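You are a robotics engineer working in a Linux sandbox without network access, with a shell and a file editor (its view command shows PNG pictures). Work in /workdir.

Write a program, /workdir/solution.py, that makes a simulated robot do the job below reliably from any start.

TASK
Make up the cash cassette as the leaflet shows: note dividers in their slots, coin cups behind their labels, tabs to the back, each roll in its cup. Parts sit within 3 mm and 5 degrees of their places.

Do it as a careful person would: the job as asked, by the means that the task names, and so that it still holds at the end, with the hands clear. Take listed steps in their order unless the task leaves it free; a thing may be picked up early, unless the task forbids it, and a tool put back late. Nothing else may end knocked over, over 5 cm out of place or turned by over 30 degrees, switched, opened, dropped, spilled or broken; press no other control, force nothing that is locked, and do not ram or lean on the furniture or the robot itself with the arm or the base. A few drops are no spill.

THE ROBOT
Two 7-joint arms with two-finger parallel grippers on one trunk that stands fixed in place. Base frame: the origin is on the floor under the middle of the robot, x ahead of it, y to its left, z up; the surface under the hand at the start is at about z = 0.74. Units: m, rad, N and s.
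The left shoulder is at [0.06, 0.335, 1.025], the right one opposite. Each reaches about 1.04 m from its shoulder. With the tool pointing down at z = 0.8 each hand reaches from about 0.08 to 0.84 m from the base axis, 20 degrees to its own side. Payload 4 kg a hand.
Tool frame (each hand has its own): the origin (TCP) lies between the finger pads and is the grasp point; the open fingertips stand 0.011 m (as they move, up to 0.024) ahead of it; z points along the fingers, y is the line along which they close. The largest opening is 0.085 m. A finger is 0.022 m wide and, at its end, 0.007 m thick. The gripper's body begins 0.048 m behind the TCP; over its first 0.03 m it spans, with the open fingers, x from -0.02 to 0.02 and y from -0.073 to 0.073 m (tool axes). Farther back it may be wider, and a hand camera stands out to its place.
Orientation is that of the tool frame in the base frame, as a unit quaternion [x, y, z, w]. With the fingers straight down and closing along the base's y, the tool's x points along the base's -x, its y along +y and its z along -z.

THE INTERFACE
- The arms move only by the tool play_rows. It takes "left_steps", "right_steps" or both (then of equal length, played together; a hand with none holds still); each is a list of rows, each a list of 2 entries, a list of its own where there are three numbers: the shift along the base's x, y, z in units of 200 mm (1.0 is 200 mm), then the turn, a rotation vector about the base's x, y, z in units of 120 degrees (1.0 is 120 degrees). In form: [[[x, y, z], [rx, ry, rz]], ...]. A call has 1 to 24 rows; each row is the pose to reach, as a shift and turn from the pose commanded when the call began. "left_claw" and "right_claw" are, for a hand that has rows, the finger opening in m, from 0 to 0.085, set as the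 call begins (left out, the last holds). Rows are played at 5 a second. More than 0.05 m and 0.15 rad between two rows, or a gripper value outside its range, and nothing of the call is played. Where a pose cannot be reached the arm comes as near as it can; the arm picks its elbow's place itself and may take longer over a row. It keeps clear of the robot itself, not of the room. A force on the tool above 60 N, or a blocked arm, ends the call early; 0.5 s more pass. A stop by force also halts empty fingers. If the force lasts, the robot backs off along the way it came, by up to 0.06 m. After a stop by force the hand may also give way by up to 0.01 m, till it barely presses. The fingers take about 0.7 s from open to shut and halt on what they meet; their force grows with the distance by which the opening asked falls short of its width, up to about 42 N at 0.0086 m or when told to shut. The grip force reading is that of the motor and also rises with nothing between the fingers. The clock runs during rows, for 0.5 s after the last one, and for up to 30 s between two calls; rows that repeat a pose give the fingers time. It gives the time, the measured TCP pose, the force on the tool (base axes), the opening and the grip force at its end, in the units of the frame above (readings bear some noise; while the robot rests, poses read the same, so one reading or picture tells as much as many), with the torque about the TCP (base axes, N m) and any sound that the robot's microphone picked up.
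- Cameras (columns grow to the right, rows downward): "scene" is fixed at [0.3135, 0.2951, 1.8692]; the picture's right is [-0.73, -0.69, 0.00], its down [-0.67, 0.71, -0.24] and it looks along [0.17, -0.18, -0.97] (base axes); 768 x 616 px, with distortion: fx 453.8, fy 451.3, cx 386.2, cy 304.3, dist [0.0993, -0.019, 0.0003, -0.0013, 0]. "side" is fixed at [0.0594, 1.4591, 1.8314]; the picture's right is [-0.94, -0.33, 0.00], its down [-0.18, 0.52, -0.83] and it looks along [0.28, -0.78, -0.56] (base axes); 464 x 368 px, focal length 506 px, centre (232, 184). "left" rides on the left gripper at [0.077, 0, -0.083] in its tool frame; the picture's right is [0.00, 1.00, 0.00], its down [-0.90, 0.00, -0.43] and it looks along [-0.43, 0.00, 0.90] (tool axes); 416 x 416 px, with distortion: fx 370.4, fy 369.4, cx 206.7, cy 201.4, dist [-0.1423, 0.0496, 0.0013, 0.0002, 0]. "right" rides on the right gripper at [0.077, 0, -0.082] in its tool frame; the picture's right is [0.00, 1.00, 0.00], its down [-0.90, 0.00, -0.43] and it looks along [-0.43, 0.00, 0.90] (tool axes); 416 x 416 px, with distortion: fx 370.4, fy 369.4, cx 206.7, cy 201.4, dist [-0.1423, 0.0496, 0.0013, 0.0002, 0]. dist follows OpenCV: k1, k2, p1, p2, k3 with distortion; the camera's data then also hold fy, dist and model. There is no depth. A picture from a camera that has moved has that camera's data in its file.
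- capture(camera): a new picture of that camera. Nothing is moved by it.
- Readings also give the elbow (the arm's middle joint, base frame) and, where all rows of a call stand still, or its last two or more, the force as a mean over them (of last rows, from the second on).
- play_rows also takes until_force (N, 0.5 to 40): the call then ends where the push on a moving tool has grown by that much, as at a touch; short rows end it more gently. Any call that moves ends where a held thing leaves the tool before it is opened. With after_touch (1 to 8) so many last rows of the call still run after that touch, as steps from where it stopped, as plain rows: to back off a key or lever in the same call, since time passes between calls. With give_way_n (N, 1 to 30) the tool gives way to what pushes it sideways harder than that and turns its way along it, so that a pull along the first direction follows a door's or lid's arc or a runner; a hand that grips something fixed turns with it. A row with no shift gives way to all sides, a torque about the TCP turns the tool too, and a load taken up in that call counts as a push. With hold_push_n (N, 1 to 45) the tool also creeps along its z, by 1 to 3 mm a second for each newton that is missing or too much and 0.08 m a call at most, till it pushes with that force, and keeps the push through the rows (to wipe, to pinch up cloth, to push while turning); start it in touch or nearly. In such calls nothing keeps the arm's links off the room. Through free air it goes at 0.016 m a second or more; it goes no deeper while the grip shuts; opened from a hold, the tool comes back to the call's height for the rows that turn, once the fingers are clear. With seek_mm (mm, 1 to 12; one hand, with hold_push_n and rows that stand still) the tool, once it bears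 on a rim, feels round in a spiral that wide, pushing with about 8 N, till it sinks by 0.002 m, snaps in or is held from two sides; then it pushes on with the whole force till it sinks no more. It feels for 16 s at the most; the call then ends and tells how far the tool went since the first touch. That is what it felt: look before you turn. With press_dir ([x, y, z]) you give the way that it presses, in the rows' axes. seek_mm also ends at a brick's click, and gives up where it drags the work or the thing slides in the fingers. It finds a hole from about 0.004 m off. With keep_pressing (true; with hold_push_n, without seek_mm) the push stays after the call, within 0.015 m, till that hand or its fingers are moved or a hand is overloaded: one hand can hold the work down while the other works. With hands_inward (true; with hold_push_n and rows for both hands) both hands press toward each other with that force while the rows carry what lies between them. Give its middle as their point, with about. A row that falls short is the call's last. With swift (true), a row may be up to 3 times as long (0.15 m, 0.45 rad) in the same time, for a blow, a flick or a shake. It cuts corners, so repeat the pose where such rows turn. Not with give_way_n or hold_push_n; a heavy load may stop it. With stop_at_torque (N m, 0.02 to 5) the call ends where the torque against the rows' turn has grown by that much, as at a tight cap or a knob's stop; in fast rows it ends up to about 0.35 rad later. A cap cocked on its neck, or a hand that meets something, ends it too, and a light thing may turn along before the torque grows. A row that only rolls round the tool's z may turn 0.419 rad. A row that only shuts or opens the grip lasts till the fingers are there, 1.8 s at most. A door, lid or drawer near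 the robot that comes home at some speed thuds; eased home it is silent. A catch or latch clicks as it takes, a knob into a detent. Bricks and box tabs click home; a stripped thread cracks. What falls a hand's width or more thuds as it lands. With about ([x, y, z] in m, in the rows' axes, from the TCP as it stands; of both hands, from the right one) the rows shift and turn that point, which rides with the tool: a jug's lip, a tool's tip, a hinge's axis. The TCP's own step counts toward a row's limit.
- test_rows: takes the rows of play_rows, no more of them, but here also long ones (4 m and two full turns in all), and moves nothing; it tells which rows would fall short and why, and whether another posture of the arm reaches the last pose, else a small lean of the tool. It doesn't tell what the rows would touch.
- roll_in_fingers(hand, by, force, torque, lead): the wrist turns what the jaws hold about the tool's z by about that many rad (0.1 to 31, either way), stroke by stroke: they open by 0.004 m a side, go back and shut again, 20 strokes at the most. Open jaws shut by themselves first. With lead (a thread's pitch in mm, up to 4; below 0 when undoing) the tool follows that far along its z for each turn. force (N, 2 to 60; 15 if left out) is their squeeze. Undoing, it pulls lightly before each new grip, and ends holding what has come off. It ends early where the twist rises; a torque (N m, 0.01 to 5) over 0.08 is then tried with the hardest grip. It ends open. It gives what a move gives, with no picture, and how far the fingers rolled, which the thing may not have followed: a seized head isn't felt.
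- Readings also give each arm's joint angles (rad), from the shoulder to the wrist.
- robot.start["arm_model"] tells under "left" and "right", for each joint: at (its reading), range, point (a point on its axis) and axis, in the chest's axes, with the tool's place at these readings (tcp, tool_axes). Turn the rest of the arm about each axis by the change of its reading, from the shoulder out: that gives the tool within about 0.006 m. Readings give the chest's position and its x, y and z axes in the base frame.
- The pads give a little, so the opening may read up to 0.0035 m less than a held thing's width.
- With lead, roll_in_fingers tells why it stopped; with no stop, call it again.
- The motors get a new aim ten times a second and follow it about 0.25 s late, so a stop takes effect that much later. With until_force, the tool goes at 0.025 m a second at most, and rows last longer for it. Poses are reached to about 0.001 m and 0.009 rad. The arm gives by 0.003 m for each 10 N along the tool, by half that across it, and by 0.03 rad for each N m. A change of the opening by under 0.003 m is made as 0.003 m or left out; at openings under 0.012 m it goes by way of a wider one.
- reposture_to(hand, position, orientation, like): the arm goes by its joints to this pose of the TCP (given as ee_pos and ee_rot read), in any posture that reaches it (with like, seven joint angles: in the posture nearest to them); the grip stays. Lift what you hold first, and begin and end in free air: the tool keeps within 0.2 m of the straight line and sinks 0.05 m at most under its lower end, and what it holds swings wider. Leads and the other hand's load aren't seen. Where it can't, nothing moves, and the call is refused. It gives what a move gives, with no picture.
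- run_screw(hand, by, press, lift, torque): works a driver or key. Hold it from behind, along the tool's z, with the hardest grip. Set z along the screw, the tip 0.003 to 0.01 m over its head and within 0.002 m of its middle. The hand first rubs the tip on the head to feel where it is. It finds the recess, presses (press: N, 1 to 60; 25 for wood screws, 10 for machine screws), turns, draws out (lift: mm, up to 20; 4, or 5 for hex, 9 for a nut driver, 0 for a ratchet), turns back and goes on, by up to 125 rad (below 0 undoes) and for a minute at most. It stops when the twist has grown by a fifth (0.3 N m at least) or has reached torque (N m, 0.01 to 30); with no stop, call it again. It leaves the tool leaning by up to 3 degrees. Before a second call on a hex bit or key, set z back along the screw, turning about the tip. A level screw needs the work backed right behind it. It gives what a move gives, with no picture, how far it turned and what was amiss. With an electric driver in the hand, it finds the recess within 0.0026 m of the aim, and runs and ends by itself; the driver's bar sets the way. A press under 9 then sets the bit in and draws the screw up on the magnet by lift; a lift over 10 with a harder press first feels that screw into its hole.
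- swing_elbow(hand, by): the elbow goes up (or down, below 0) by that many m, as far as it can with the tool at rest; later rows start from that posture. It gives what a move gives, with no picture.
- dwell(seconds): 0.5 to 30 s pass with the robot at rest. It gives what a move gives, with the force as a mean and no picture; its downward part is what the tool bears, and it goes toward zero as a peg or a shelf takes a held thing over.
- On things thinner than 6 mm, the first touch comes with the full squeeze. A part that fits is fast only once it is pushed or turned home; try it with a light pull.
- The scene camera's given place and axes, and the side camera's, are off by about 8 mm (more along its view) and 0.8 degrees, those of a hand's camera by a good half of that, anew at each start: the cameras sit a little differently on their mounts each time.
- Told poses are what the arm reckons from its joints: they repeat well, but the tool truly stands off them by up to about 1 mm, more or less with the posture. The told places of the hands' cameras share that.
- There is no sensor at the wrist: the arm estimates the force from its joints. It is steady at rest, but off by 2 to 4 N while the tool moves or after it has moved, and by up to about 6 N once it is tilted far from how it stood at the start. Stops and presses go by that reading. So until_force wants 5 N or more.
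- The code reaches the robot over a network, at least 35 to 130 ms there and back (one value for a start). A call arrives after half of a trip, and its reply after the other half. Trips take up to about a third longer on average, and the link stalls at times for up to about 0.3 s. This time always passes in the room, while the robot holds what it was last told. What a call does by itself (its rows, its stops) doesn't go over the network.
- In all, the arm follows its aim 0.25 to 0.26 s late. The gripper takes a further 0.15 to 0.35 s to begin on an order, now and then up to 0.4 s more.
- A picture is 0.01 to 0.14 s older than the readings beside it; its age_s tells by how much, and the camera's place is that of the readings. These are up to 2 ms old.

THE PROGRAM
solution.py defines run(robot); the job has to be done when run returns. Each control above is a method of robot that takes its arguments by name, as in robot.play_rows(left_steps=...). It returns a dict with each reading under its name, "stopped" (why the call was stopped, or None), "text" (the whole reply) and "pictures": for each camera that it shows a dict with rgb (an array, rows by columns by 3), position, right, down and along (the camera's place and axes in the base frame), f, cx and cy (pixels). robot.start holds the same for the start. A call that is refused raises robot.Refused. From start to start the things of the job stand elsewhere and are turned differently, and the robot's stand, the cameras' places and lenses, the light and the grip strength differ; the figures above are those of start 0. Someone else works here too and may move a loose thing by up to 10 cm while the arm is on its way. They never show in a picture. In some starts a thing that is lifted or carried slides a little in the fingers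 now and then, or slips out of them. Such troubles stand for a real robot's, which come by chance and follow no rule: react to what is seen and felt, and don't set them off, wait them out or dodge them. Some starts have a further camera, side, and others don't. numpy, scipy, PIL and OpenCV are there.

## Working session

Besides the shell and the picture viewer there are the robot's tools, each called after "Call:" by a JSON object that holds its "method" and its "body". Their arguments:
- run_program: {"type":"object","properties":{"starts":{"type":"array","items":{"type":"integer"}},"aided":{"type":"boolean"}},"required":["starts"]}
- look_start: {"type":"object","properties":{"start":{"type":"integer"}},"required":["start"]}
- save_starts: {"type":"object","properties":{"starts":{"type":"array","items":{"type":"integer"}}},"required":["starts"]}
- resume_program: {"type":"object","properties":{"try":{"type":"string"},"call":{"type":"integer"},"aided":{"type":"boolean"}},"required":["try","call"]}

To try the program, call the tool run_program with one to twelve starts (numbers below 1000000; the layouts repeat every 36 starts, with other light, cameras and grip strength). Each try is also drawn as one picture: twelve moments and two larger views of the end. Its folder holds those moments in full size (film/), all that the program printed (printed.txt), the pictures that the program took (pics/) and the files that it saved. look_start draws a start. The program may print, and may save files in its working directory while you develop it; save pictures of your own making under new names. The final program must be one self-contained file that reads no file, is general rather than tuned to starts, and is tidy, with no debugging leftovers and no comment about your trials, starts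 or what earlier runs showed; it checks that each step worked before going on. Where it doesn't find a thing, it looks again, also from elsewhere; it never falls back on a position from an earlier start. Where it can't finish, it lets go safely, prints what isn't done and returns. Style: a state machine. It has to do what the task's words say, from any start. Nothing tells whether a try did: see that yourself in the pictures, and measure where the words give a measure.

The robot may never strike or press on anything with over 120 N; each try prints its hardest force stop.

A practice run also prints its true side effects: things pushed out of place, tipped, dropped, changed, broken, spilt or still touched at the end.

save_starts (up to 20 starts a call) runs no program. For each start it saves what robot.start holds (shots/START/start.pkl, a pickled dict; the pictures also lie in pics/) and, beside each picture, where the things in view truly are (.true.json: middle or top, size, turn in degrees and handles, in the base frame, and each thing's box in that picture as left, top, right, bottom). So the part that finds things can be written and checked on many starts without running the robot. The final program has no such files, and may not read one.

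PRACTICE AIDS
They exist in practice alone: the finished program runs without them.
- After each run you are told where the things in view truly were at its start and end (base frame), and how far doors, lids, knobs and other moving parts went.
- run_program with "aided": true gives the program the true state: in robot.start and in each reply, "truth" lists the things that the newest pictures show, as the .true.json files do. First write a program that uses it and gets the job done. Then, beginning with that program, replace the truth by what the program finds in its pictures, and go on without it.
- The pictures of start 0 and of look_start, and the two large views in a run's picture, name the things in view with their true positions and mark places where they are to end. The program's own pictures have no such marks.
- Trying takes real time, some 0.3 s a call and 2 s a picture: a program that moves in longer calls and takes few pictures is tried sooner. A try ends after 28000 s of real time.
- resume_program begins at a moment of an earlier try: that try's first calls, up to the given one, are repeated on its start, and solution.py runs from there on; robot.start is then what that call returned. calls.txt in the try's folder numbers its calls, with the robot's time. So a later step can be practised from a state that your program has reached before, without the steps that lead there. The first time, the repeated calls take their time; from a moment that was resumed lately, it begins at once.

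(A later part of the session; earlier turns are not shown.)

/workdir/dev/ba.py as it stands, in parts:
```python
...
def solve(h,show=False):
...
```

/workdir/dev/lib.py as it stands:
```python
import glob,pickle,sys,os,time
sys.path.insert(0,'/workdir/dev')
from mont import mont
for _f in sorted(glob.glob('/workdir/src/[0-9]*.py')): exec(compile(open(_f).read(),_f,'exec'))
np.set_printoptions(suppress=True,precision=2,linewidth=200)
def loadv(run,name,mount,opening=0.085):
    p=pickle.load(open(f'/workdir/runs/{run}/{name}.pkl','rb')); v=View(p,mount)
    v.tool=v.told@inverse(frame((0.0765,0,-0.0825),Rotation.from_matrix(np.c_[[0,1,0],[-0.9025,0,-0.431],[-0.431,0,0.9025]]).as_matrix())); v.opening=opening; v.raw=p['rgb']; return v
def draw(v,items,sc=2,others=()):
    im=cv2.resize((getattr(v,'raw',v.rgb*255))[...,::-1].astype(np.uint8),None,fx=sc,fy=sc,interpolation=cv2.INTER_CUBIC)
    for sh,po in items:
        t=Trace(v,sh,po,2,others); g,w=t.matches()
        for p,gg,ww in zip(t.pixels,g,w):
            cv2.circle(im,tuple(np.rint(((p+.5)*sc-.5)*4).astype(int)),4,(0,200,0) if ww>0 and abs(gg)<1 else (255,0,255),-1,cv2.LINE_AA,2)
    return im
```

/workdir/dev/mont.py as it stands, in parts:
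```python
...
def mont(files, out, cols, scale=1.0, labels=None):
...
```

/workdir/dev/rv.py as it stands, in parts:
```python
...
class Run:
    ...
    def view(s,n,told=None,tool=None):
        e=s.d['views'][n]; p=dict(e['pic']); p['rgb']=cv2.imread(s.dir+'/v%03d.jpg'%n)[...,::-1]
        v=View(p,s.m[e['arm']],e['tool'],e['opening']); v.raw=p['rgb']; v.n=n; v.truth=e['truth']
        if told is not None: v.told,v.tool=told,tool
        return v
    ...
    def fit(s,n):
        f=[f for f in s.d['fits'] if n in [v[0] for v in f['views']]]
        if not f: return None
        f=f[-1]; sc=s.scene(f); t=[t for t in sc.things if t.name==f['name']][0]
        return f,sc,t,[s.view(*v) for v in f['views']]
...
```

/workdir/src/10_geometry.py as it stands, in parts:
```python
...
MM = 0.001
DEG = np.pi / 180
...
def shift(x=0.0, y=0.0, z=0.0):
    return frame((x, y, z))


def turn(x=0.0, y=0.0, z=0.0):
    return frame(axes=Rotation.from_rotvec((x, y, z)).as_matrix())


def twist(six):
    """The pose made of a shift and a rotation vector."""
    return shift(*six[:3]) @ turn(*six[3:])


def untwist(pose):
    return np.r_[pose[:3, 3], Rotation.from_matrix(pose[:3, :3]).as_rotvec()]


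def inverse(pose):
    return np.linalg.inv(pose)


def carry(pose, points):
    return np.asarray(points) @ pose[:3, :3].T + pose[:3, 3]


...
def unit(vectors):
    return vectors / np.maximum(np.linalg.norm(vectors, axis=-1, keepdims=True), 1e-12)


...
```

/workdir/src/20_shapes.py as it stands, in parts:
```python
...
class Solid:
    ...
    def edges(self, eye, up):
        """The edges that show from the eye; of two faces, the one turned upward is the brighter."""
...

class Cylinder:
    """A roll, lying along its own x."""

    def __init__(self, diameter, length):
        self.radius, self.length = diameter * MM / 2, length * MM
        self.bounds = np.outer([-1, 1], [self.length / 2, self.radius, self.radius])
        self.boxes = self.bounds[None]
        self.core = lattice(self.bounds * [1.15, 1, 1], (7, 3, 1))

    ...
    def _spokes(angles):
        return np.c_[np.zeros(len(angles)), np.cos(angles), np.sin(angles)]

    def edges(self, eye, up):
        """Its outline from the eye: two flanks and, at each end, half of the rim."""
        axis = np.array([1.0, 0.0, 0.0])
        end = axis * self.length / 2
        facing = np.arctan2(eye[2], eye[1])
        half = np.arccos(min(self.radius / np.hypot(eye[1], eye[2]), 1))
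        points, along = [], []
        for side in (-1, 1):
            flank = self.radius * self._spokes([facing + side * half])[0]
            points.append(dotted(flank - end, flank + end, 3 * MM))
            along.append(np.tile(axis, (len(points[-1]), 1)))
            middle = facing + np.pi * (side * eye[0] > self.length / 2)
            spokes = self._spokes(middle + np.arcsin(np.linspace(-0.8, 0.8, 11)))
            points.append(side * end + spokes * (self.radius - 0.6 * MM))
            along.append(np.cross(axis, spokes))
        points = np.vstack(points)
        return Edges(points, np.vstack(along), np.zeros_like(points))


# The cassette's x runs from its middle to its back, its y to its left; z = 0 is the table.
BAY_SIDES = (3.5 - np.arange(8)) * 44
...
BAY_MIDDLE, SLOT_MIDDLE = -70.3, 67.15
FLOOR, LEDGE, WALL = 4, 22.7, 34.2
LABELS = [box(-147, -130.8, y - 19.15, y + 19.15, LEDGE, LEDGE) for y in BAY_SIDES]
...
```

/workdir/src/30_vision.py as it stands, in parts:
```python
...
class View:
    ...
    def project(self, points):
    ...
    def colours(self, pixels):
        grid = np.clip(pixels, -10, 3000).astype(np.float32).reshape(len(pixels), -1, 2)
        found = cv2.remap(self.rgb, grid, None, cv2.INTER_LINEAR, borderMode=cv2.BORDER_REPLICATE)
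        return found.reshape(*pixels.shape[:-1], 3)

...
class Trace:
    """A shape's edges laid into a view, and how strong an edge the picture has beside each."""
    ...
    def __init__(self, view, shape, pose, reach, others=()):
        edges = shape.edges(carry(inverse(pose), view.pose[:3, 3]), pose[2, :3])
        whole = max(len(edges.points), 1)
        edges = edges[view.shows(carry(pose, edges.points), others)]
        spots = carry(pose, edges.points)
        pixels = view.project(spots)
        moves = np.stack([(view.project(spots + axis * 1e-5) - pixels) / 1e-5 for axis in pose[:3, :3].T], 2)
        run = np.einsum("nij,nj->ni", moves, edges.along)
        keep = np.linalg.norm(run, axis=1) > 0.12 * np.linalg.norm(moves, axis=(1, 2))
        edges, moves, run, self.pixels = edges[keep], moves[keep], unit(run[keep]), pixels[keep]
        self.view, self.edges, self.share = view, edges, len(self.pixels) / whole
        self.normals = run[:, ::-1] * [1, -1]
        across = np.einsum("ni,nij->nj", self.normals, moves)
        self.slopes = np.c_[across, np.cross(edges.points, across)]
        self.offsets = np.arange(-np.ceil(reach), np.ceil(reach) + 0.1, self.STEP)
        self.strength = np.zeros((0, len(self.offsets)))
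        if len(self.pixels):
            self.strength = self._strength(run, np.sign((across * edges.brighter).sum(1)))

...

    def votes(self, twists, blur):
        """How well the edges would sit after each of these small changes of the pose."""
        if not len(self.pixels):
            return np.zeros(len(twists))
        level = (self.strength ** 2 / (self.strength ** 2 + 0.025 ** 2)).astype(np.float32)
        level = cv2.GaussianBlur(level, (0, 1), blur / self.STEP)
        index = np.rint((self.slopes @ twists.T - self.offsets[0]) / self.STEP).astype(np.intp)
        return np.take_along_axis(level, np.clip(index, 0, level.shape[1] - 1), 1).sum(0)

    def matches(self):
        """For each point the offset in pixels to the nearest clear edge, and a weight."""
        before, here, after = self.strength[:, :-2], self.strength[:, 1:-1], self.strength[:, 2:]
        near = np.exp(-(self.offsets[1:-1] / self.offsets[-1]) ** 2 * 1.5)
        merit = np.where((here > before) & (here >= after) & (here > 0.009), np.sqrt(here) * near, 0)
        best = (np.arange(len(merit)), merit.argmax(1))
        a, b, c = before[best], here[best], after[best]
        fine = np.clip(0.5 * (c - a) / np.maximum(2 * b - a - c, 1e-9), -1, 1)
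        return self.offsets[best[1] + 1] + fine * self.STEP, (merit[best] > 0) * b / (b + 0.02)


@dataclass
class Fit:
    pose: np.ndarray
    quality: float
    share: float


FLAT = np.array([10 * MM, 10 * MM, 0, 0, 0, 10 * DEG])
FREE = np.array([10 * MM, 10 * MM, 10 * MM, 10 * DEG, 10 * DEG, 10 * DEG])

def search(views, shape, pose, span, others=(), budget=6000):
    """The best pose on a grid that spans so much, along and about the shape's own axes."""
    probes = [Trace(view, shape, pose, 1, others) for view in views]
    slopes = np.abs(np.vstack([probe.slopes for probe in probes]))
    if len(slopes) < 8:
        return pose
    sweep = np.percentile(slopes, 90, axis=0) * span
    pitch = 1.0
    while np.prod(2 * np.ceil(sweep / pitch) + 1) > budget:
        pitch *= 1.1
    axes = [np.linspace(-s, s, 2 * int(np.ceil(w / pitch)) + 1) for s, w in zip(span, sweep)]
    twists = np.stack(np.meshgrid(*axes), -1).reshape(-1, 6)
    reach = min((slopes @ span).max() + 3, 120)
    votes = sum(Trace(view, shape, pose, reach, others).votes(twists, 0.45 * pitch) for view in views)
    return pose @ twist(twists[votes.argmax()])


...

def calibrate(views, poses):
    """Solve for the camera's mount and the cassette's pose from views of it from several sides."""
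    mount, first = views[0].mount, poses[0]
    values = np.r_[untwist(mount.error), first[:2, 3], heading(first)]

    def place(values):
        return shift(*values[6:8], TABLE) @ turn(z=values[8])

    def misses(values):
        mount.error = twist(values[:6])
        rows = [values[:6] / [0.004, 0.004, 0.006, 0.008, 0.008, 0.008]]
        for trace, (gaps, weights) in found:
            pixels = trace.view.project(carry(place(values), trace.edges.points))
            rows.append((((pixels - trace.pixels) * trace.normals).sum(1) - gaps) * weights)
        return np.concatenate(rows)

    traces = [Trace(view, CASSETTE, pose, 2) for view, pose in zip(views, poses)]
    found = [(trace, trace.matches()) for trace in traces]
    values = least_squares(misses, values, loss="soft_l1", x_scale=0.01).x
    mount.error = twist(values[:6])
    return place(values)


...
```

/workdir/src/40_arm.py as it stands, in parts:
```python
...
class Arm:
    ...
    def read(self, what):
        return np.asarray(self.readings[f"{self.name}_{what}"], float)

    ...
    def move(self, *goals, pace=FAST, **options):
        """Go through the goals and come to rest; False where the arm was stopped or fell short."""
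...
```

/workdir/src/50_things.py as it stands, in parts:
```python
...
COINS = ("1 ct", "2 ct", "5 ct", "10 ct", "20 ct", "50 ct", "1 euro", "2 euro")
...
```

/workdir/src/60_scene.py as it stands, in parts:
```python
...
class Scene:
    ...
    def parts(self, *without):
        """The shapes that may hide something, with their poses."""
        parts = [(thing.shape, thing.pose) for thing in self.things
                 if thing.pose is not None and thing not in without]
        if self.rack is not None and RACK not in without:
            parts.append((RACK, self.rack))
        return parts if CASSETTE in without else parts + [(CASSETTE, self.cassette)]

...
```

View /workdir/view/a.png

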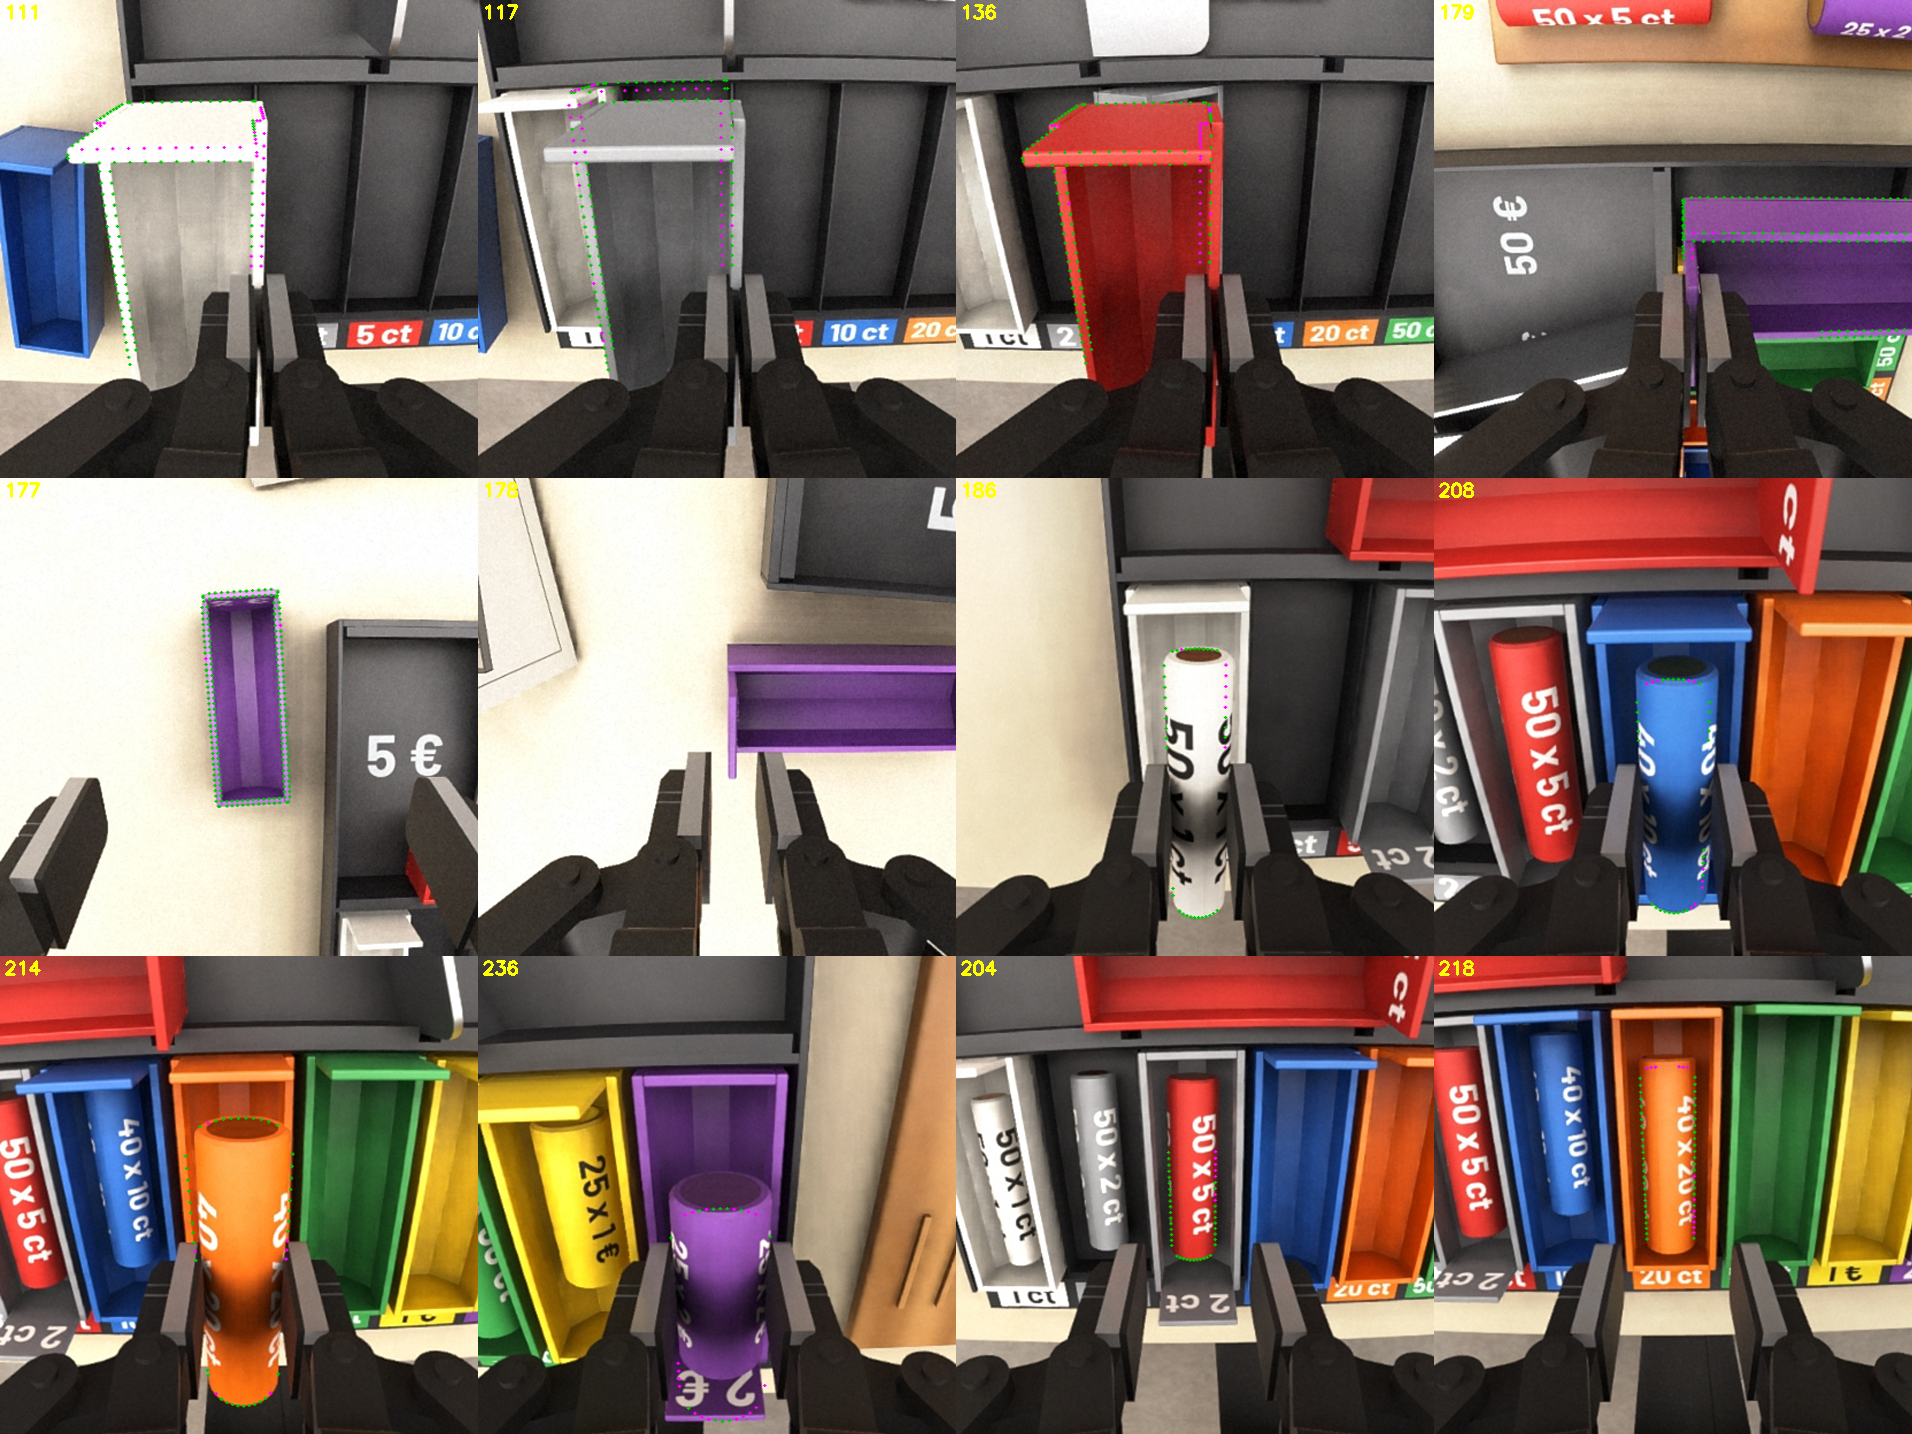

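```bash
cd /workdir/dev; X=zzz ./lg 007_start10 '1 CT ROLL try 1' '1 CT ROLL try 2'; cat > t.py <<'EOF'
from rv import *
R=Run('007_start10'); ims=[]
c=np.array([.48,-.294]);
for n in (226,233,219):
    v=R.view(n); P=shift(.536,-.268,.750)@turn(z=-1*DEG)
    xs,ys=np.meshgrid(np.arange(.12,-.12,-.0004),np.arange(.12,-.12,-.0004),indexing='ij')
    im=(v.colours(v.project(carry(P,np.dstack([xs,ys,xs*0]))))[...,::-1]*255).astype(np.uint8).copy(); ims.append(im)
ims+=[draw(R.view(n),[],1.44) for n in (183,184,227)]
mont(ims,'/workdir/view/a.png',3)
EOF
python3 t.py
```

```text
1 CT ROLL try 1 #483 t765
 fit v[182] q0.83 s1.00 tint0.82 d [0.5 -0.3 0. 0. 0. -0.1] err[-2.8 0. 0.1] yaw0 tilt90
 plan>GRASP #486 right tip[-0. 0. -4.] pitch8 spin-1>-0 cost4.9
 fingers 0: w 20.7 f 40 F [-0.5 2.3 1.7]
 grasp>FIND #492 
```

View /workdir/view/a.png

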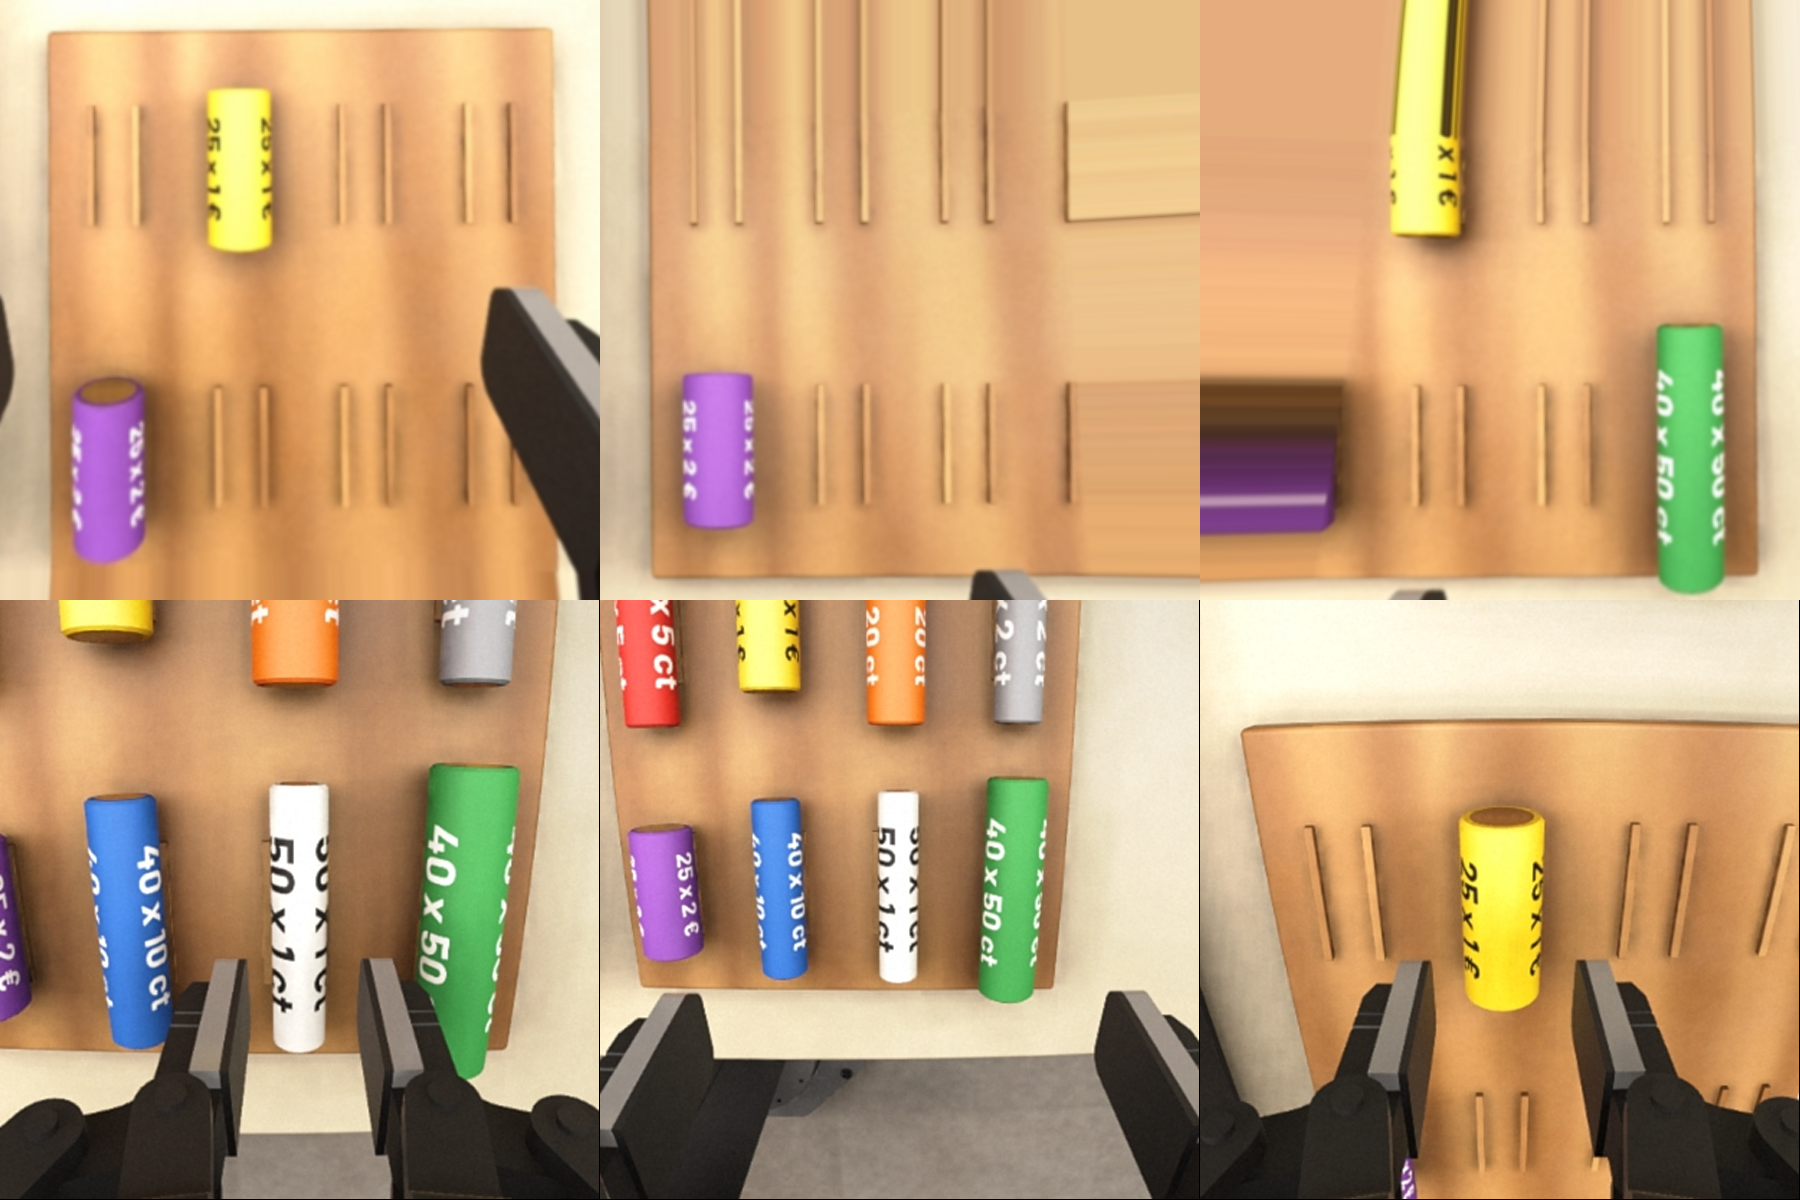

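```bash
cd /workdir && python3 - <<'EOF'
p='src/30_vision.py'; s=open(p).read()
s=s.replace('''        self.slopes = np.c_[across, np.cross(edges.points, across)]
''','''        self.slopes = np.c_[across, np.cross(edges.points, across)]
        away = np.outer(1 / carry(inverse(view.pose), spots[keep])[:, 2], view.pose[:3, 2] @ pose[:3, :3])
        self.recession = np.c_[away, np.cross(edges.points, away)]
''')
s=s.replace('''        level = (self.strength ** 2 / (self.strength ** 2 + 0.025 ** 2)).astype(np.float32)
        level = cv2.GaussianBlur(level, (0, 1), blur / self.STEP)
        index = np.rint((self.slopes @ twists.T - self.offsets[0]) / self.STEP).astype(np.intp)
''','''        level = cv2.dilate(self._peaks().astype(np.float32), np.ones((1, 2 * int(blur / self.STEP) + 1)))
        level = cv2.GaussianBlur(level, (0, 1), blur / self.STEP)
        moves = self.slopes @ twists.T / (1 + self.recession @ twists.T)
        index = np.rint((moves - self.offsets[1]) / self.STEP).astype(np.intp)
''')
s=s.replace('''    def votes(self''','''    def _peaks(self):
        """From 0 to 1, how clear the edge is at each offset (but the outermost) where there is one."""
        before, here, after = self.strength[:, :-2], self.strength[:, 1:-1], self.strength[:, 2:]
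        return np.where((here > before) & (here >= after) & (here > 0.009), here / (here + 0.025), 0)

    def votes(self''')
a=s.index('        before, here, after = self.strength[:, :-2], self.strength[:, 1:-1], self.strength[:, 2:]\n        near'); b=s.index('@dataclass\nclass Fit')
s=s[:a]+'''        peaks = self._peaks()
        best = (peaks * np.exp(-(self.offsets[1:-1] / self.offsets[-1]) ** 2 * 1.5)).argmax(1)
        rows = np.arange(len(peaks))
        a, b, c = (self.strength[rows, best + k] for k in range(3))
        fine = np.clip(0.5 * (c - a) / np.maximum(2 * b - a - c, 1e-9), -1, 1)
        return self.offsets[best + 1] + fine * self.STEP, peaks[rows, best]


'''+s[b:]
s=s.replace('''    pose: np.ndarray
    quality: float
    share: float
''','''    pose: np.ndarray
    quality: float = 0.0   # the share of the edges in view that agree with the pictures
    clarity: float = 0.0   # the same, with faint edges counting less
    share: float = 0.0     # the share of the edges that is in view
''')
a=s.index('def search('); b=s.index('def calibrate(')
s=s[:a]+'''def search(views, shape, pose, span, others=(), count=1, budget=8000):
    """The best distinct poses on a grid that spans so much, along and about the shape's own axes."""
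    slopes = np.vstack([Trace(view, shape, pose, 1, others).slopes for view in views])
    if len(slopes) < 8:
        return [pose]
    sweep = np.percentile(np.abs(slopes), 90, axis=0) * span
    pitch = 1.0
    while np.prod(2 * np.ceil(sweep / pitch) + 1) > budget:
        pitch *= 1.1
    axes = [np.linspace(-s, s, 2 * int(np.ceil(w / pitch)) + 1) for s, w in zip(span, sweep)]
    twists = np.stack(np.meshgrid(*axes), -1).reshape(-1, 6)
    reach = min((np.abs(slopes) @ span).max() + 3, 120)
    votes = sum(Trace(view, shape, pose, reach, others).votes(twists, 0.45 * pitch) for view in views)
    found = []
    for _ in range(count):
        best = twists[votes.argmax()]
        found.append(pose @ twist(best))
        votes[(np.abs(twists - best) <= 0.3 * span).all(1)] = 0
    return found


def refine(views, shape, pose, slack, others=(), reaches=(4, 3, 2, 2)):
    """Draw the shape's edges onto those in the pictures; slack tells how freely the pose may move."""
    start = pose
    for reach in reaches:
        traces = [Trace(view, shape, pose, reach, others) for view in views]
        slopes = np.vstack([trace.slopes for trace in traces])
        if len(slopes) < 8:
            return Fit(pose)
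        leeway = np.maximum(np.linalg.norm(slopes[:, :3], axis=1) * 0.35 * MM, 1)
        slopes = slopes * slack
        gaps, weights = np.hstack([trace.matches() for trace in traces])
        gone = untwist(inverse(start) @ pose) / np.maximum(slack, 1e-9) * (slack > 0)
        step = np.zeros(6)
        for width in (reach, reach / 2, reach / 4, reach / 4):
            trust = weights / (1 + ((gaps - slopes @ step) / width / leeway) ** 2)
            step = np.linalg.solve(slopes.T @ (slopes * trust[:, None]) + 4 * np.eye(6),
                                   slopes.T @ (gaps * trust) - 4 * gone)
        pose = pose @ twist(step * slack)
    miss = np.abs(gaps - slopes @ step) / leeway
    return Fit(pose, np.mean((weights > 0) & (miss < 1)), np.mean(weights * np.exp(-miss ** 2 / 2)),
               max(trace.share for trace in traces))


def locate(views, shape, pose, span, others=(), slack=None, guesses=1):
    """The best fit within the span; of two that are nearly as good, the one nearer to the pose."""
    slack = span if slack is None else slack
    starts = [search(views, shape, guess, span * 0.3, others)[0]
              for guess in search(views, shape, pose, span, others, guesses)]
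    fits = [refine(views, shape, start, slack, others) for start in starts]
    if guesses > 1:
        fits.append(refine(views, shape, pose, slack / 4, others))
    return max(fits, key=lambda fit: fit.clarity * (
        1 - 0.06 * np.linalg.norm(untwist(inverse(pose) @ fit.pose)[span > 0] / span[span > 0])))


'''+s[b:]
open(p,'w').write(s)
p='src/20_shapes.py'; s=open(p).read()
s=s.replace('FLOOR, LEDGE, WALL = 4,','FLOOR, LEDGE, WALL = 7,')
s=s.replace('''"""Its outline from the eye: two flanks and, at each end, half of the rim."""''','''"""Its outline from the eye, and that of the coin that shows in the wrapper's end."""''')
s=s.replace('''            along.append(np.cross(axis, spokes))
        points = np.vstack''','''            along.append(np.cross(axis, spokes))
            if unit(eye - side * end)[0] * side > 0.2:
                spokes = self._spokes(np.arange(16) * np.pi / 8)
                points.append(side * end + spokes * (self.radius - INSET * MM))
                along.append(np.cross(axis, spokes))
        points = np.vstack''').replace('class Cylinder:','INSET=2.3\nclass Cylinder:')
open(p,'w').write(s)
EOF
cd dev && cat > reg.py <<'EOF'
from rv import *
NAMES=dict(zip(COINS,['one cent','two cent','five cent','ten cent','twenty cent','fifty cent','one euro','two euro']))
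def true_pose(t,v,near):
    n='note divider' if isinstance(t,Divider) else NAMES[t.name.rsplit(' ',1)[0]]+' '+t.name.rsplit(' ',1)[1]
    T=[x for x in (v.truth or []) if x['name']==n]
    if not T: return None
    x=min(T,key=lambda x:np.linalg.norm(near[:3,3]-x['centre']))
    if abs(x['tilt']-90*isinstance(t,Roll))>1: return None
    return shift(*x['centre'])@turn(z=(x['yaw']+90*(n[0]!='n'))*DEG)@shift(*-t.shape.bounds.mean(0))
def cases(runs,kind):
    for r in runs:
        R=Run(r); seen={}
        for f in R.d['fits']:
            if kind not in f['name']: continue
            f,sc,t,V=R.fit(f['views'][0][0])
            w=V[0].opening
            if not (w<.005 or isinstance(t,Roll) and abs(w-2*t.shape.radius)<.002): continue
            seen[t.name]=seen.get(t.name,0)+1
            if seen[t.name]>3: continue
            P=true_pose(t,V[0],f['pose'])
            if P is not None: yield R,sc,t,[R.view(v.n) for v in V],P
if __name__=='__main__':
  rng=np.random.default_rng(0)
  for R,sc,t,V,P in cases(sys.argv[2:],sys.argv[1]):
    across=np.abs((inverse(P)@V[0].tool)[:3,1])>.7; span=np.r_[10*MM*~across,10*DEG*across]; o=[];t0=time.time()
    for k in range(3):
        st=P@twist(rng.uniform(-1,1,6)*span*(.1,.5,.8)[k])
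        f=locate(V,t.shape,st,span,sc.parts(t),span+FREE/10,4); e=untwist(inverse(P)@f.pose)/[MM,MM,MM,DEG,DEG,DEG]
        o.append('q%.2f c%.2f %s'%(f.quality,f.clarity,' '.join('%.1f'%x for x in e[[0,2,4]])))
    print(V[0].n,t.name,' | '.join(o),'%.1fs'%((time.time()-t0)/3))
EOF
python3 reg.py cup 007_start10; python3 reg.py roll 007_start10
```

```text
111 1 ct cup q0.79 c0.65 0.3 -0.7 0.2 | q0.79 c0.65 0.3 -0.7 0.2 | q0.79 c0.65 0.3 -0.7 0.2 0.2s
112 1 ct cup q0.93 c0.74 -0.0 -0.8 0.5 | q0.93 c0.74 -0.0 -0.8 0.4 | q0.93 c0.74 -0.0 -0.7 0.5 0.2s
113 1 ct cup q0.73 c0.58 -0.2 -1.9 -0.0 | q0.79 c0.67 0.1 -0.2 0.2 | q0.79 c0.67 0.1 -0.3 0.2 0.2s
117 2 ct cup q0.96 c0.72 0.6 -1.2 0.1 | q0.77 c0.57 0.3 -0.3 2.7 | q0.96 c0.72 0.6 -1.2 0.1 0.2s
136 5 ct cup q0.71 c0.55 0.2 -2.9 -0.5 | q0.60 c0.46 -0.3 -4.2 1.8 | q0.71 c0.55 0.2 -3.1 -0.6 0.2s
138 5 ct cup q0.96 c0.73 -0.3 -1.1 0.5 | q0.96 c0.73 -0.3 -1.1 0.5 | q0.97 c0.73 -0.3 -1.1 0.5 0.2s
147 10 ct cup q0.96 c0.74 -0.3 -0.4 -0.2 | q0.98 c0.77 -0.3 -0.5 -0.2 | q0.98 c0.77 -0.3 -0.5 -0.2 0.2s
148 10 ct cup q0.95 c0.77 -0.6 -0.7 0.7 | q0.95 c0.77 -0.6 -0.7 0.7 | q0.95 c0.77 -0.6 -0.7 0.7 0.2s
149 10 ct cup q0.77 c0.57 0.8 6.7 1.6 | q0.74 c0.57 -0.7 -4.3 0.2 | q0.76 c0.57 0.8 6.7 1.6 0.2s
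154 20 ct cup q1.00 c0.79 0.0 -0.6 0.6 | q1.00 c0.79 0.0 -0.6 0.6 | q1.00 c0.79 0.0 -0.6 0.6 0.2s
155 20 ct cup q0.95 c0.74 0.7 -1.1 -0.4 | q0.95 c0.74 0.7 -1.1 -0.4 | q0.95 c0.74 0.7 -1.1 -0.4 0.2s
159 50 ct cup q0.97 c0.76 -0.5 -0.7 0.5 | q0.97 c0.76 -0.5 -0.7 0.5 | q0.97 c0.76 -0.5 -0.7 0.5 0.2s
160 50 ct cup q0.97 c0.79 -0.6 -0.3 0.5 | q0.97 c0.78 -0.6 -0.3 0.5 | q0.97 c0.79 -0.6 -0.3 0.5 0.2s
161 50 ct cup q0.99 c0.78 -0.1 -1.1 0.5 | q0.98 c0.78 -0.1 -1.2 0.4 | q0.98 c0.78 -0.1 -1.2 0.4 0.2s
165 1 euro cup q0.94 c0.77 0.4 -0.4 -0.1 | q0.94 c0.77 0.4 -0.4 -0.1 | q0.94 c0.77 0.4 -0.4 -0.1 0.2s
166 1 euro cup q0.96 c0.78 -0.5 -1.1 -0.1 | q0.96 c0.78 -0.5 -1.1 -0.1 | q0.96 c0.78 -0.5 -1.1 -0.1 0.2s
167 1 euro cup q0.94 c0.78 0.2 -0.9 0.4 | q0.94 c0.78 0.2 -0.9 0.3 | q0.94 c0.78 0.2 -0.9 0.3 0.2s
179 2 euro cup q0.93 c0.71 0.3 -2.5 -0.0 | q0.93 c0.71 0.3 -2.5 -0.0 | q0.93 c0.71 0.3 -2.5 -0.0 0.1s
180 2 euro cup q0.87 c0.64 0.3 -2.9 0.1 | q0.87 c0.64 0.3 -2.9 0.1 | q0.87 c0.64 0.3 -2.9 0.1 0.1s
186 1 ct roll q0.81 c0.64 -1.9 -2.0 2.8 | q0.88 c0.67 -1.2 -0.9 1.9 | q0.81 c0.66 -2.2 -2.6 3.4 0.1s
193 2 ct roll q0.76 c0.52 -1.9 -1.5 1.5 | q0.75 c0.54 -3.2 -3.3 3.1 | q0.63 c0.51 -2.7 -5.2 -2.1 0.1s
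200 5 ct roll q0.82 c0.62 -2.6 -1.7 2.1 | q0.82 c0.62 -2.7 -1.7 2.2 | q0.82 c0.62 -2.7 -1.7 2.2 0.1s
201 5 ct roll q0.97 c0.79 -0.7 0.8 1.0 | q0.97 c0.80 1.5 1.5 2.5 | q1.00 c0.81 -0.7 0.8 1.0 0.1s
202 5 ct roll q0.80 c0.64 -0.8 0.3 -1.4 | q0.77 c0.59 -2.1 -2.4 1.5 | q0.79 c0.59 -2.1 -2.4 1.5 0.1s
207 10 ct roll q0.95 c0.68 -4.7 -6.1 8.1 | q0.93 c0.68 -4.6 -6.0 7.9 | q0.93 c0.68 -4.7 -6.0 8.0 0.1s
208 10 ct roll q0.85 c0.66 1.9 -4.0 15.8 | q0.85 c0.70 7.7 3.5 7.9 | q0.85 c0.71 7.1 3.3 7.3 0.1s
209 10 ct roll q0.82 c0.61 1.1 -3.8 10.8 | q0.82 c0.62 2.2 -4.1 13.9 | q0.82 c0.59 1.9 -4.3 14.0 0.1s
214 20 ct roll q0.94 c0.66 -2.1 -1.4 2.0 | q0.92 c0.66 -2.2 -1.4 2.0 | q0.93 c0.73 17.2 11.9 2.9 0.1s
```

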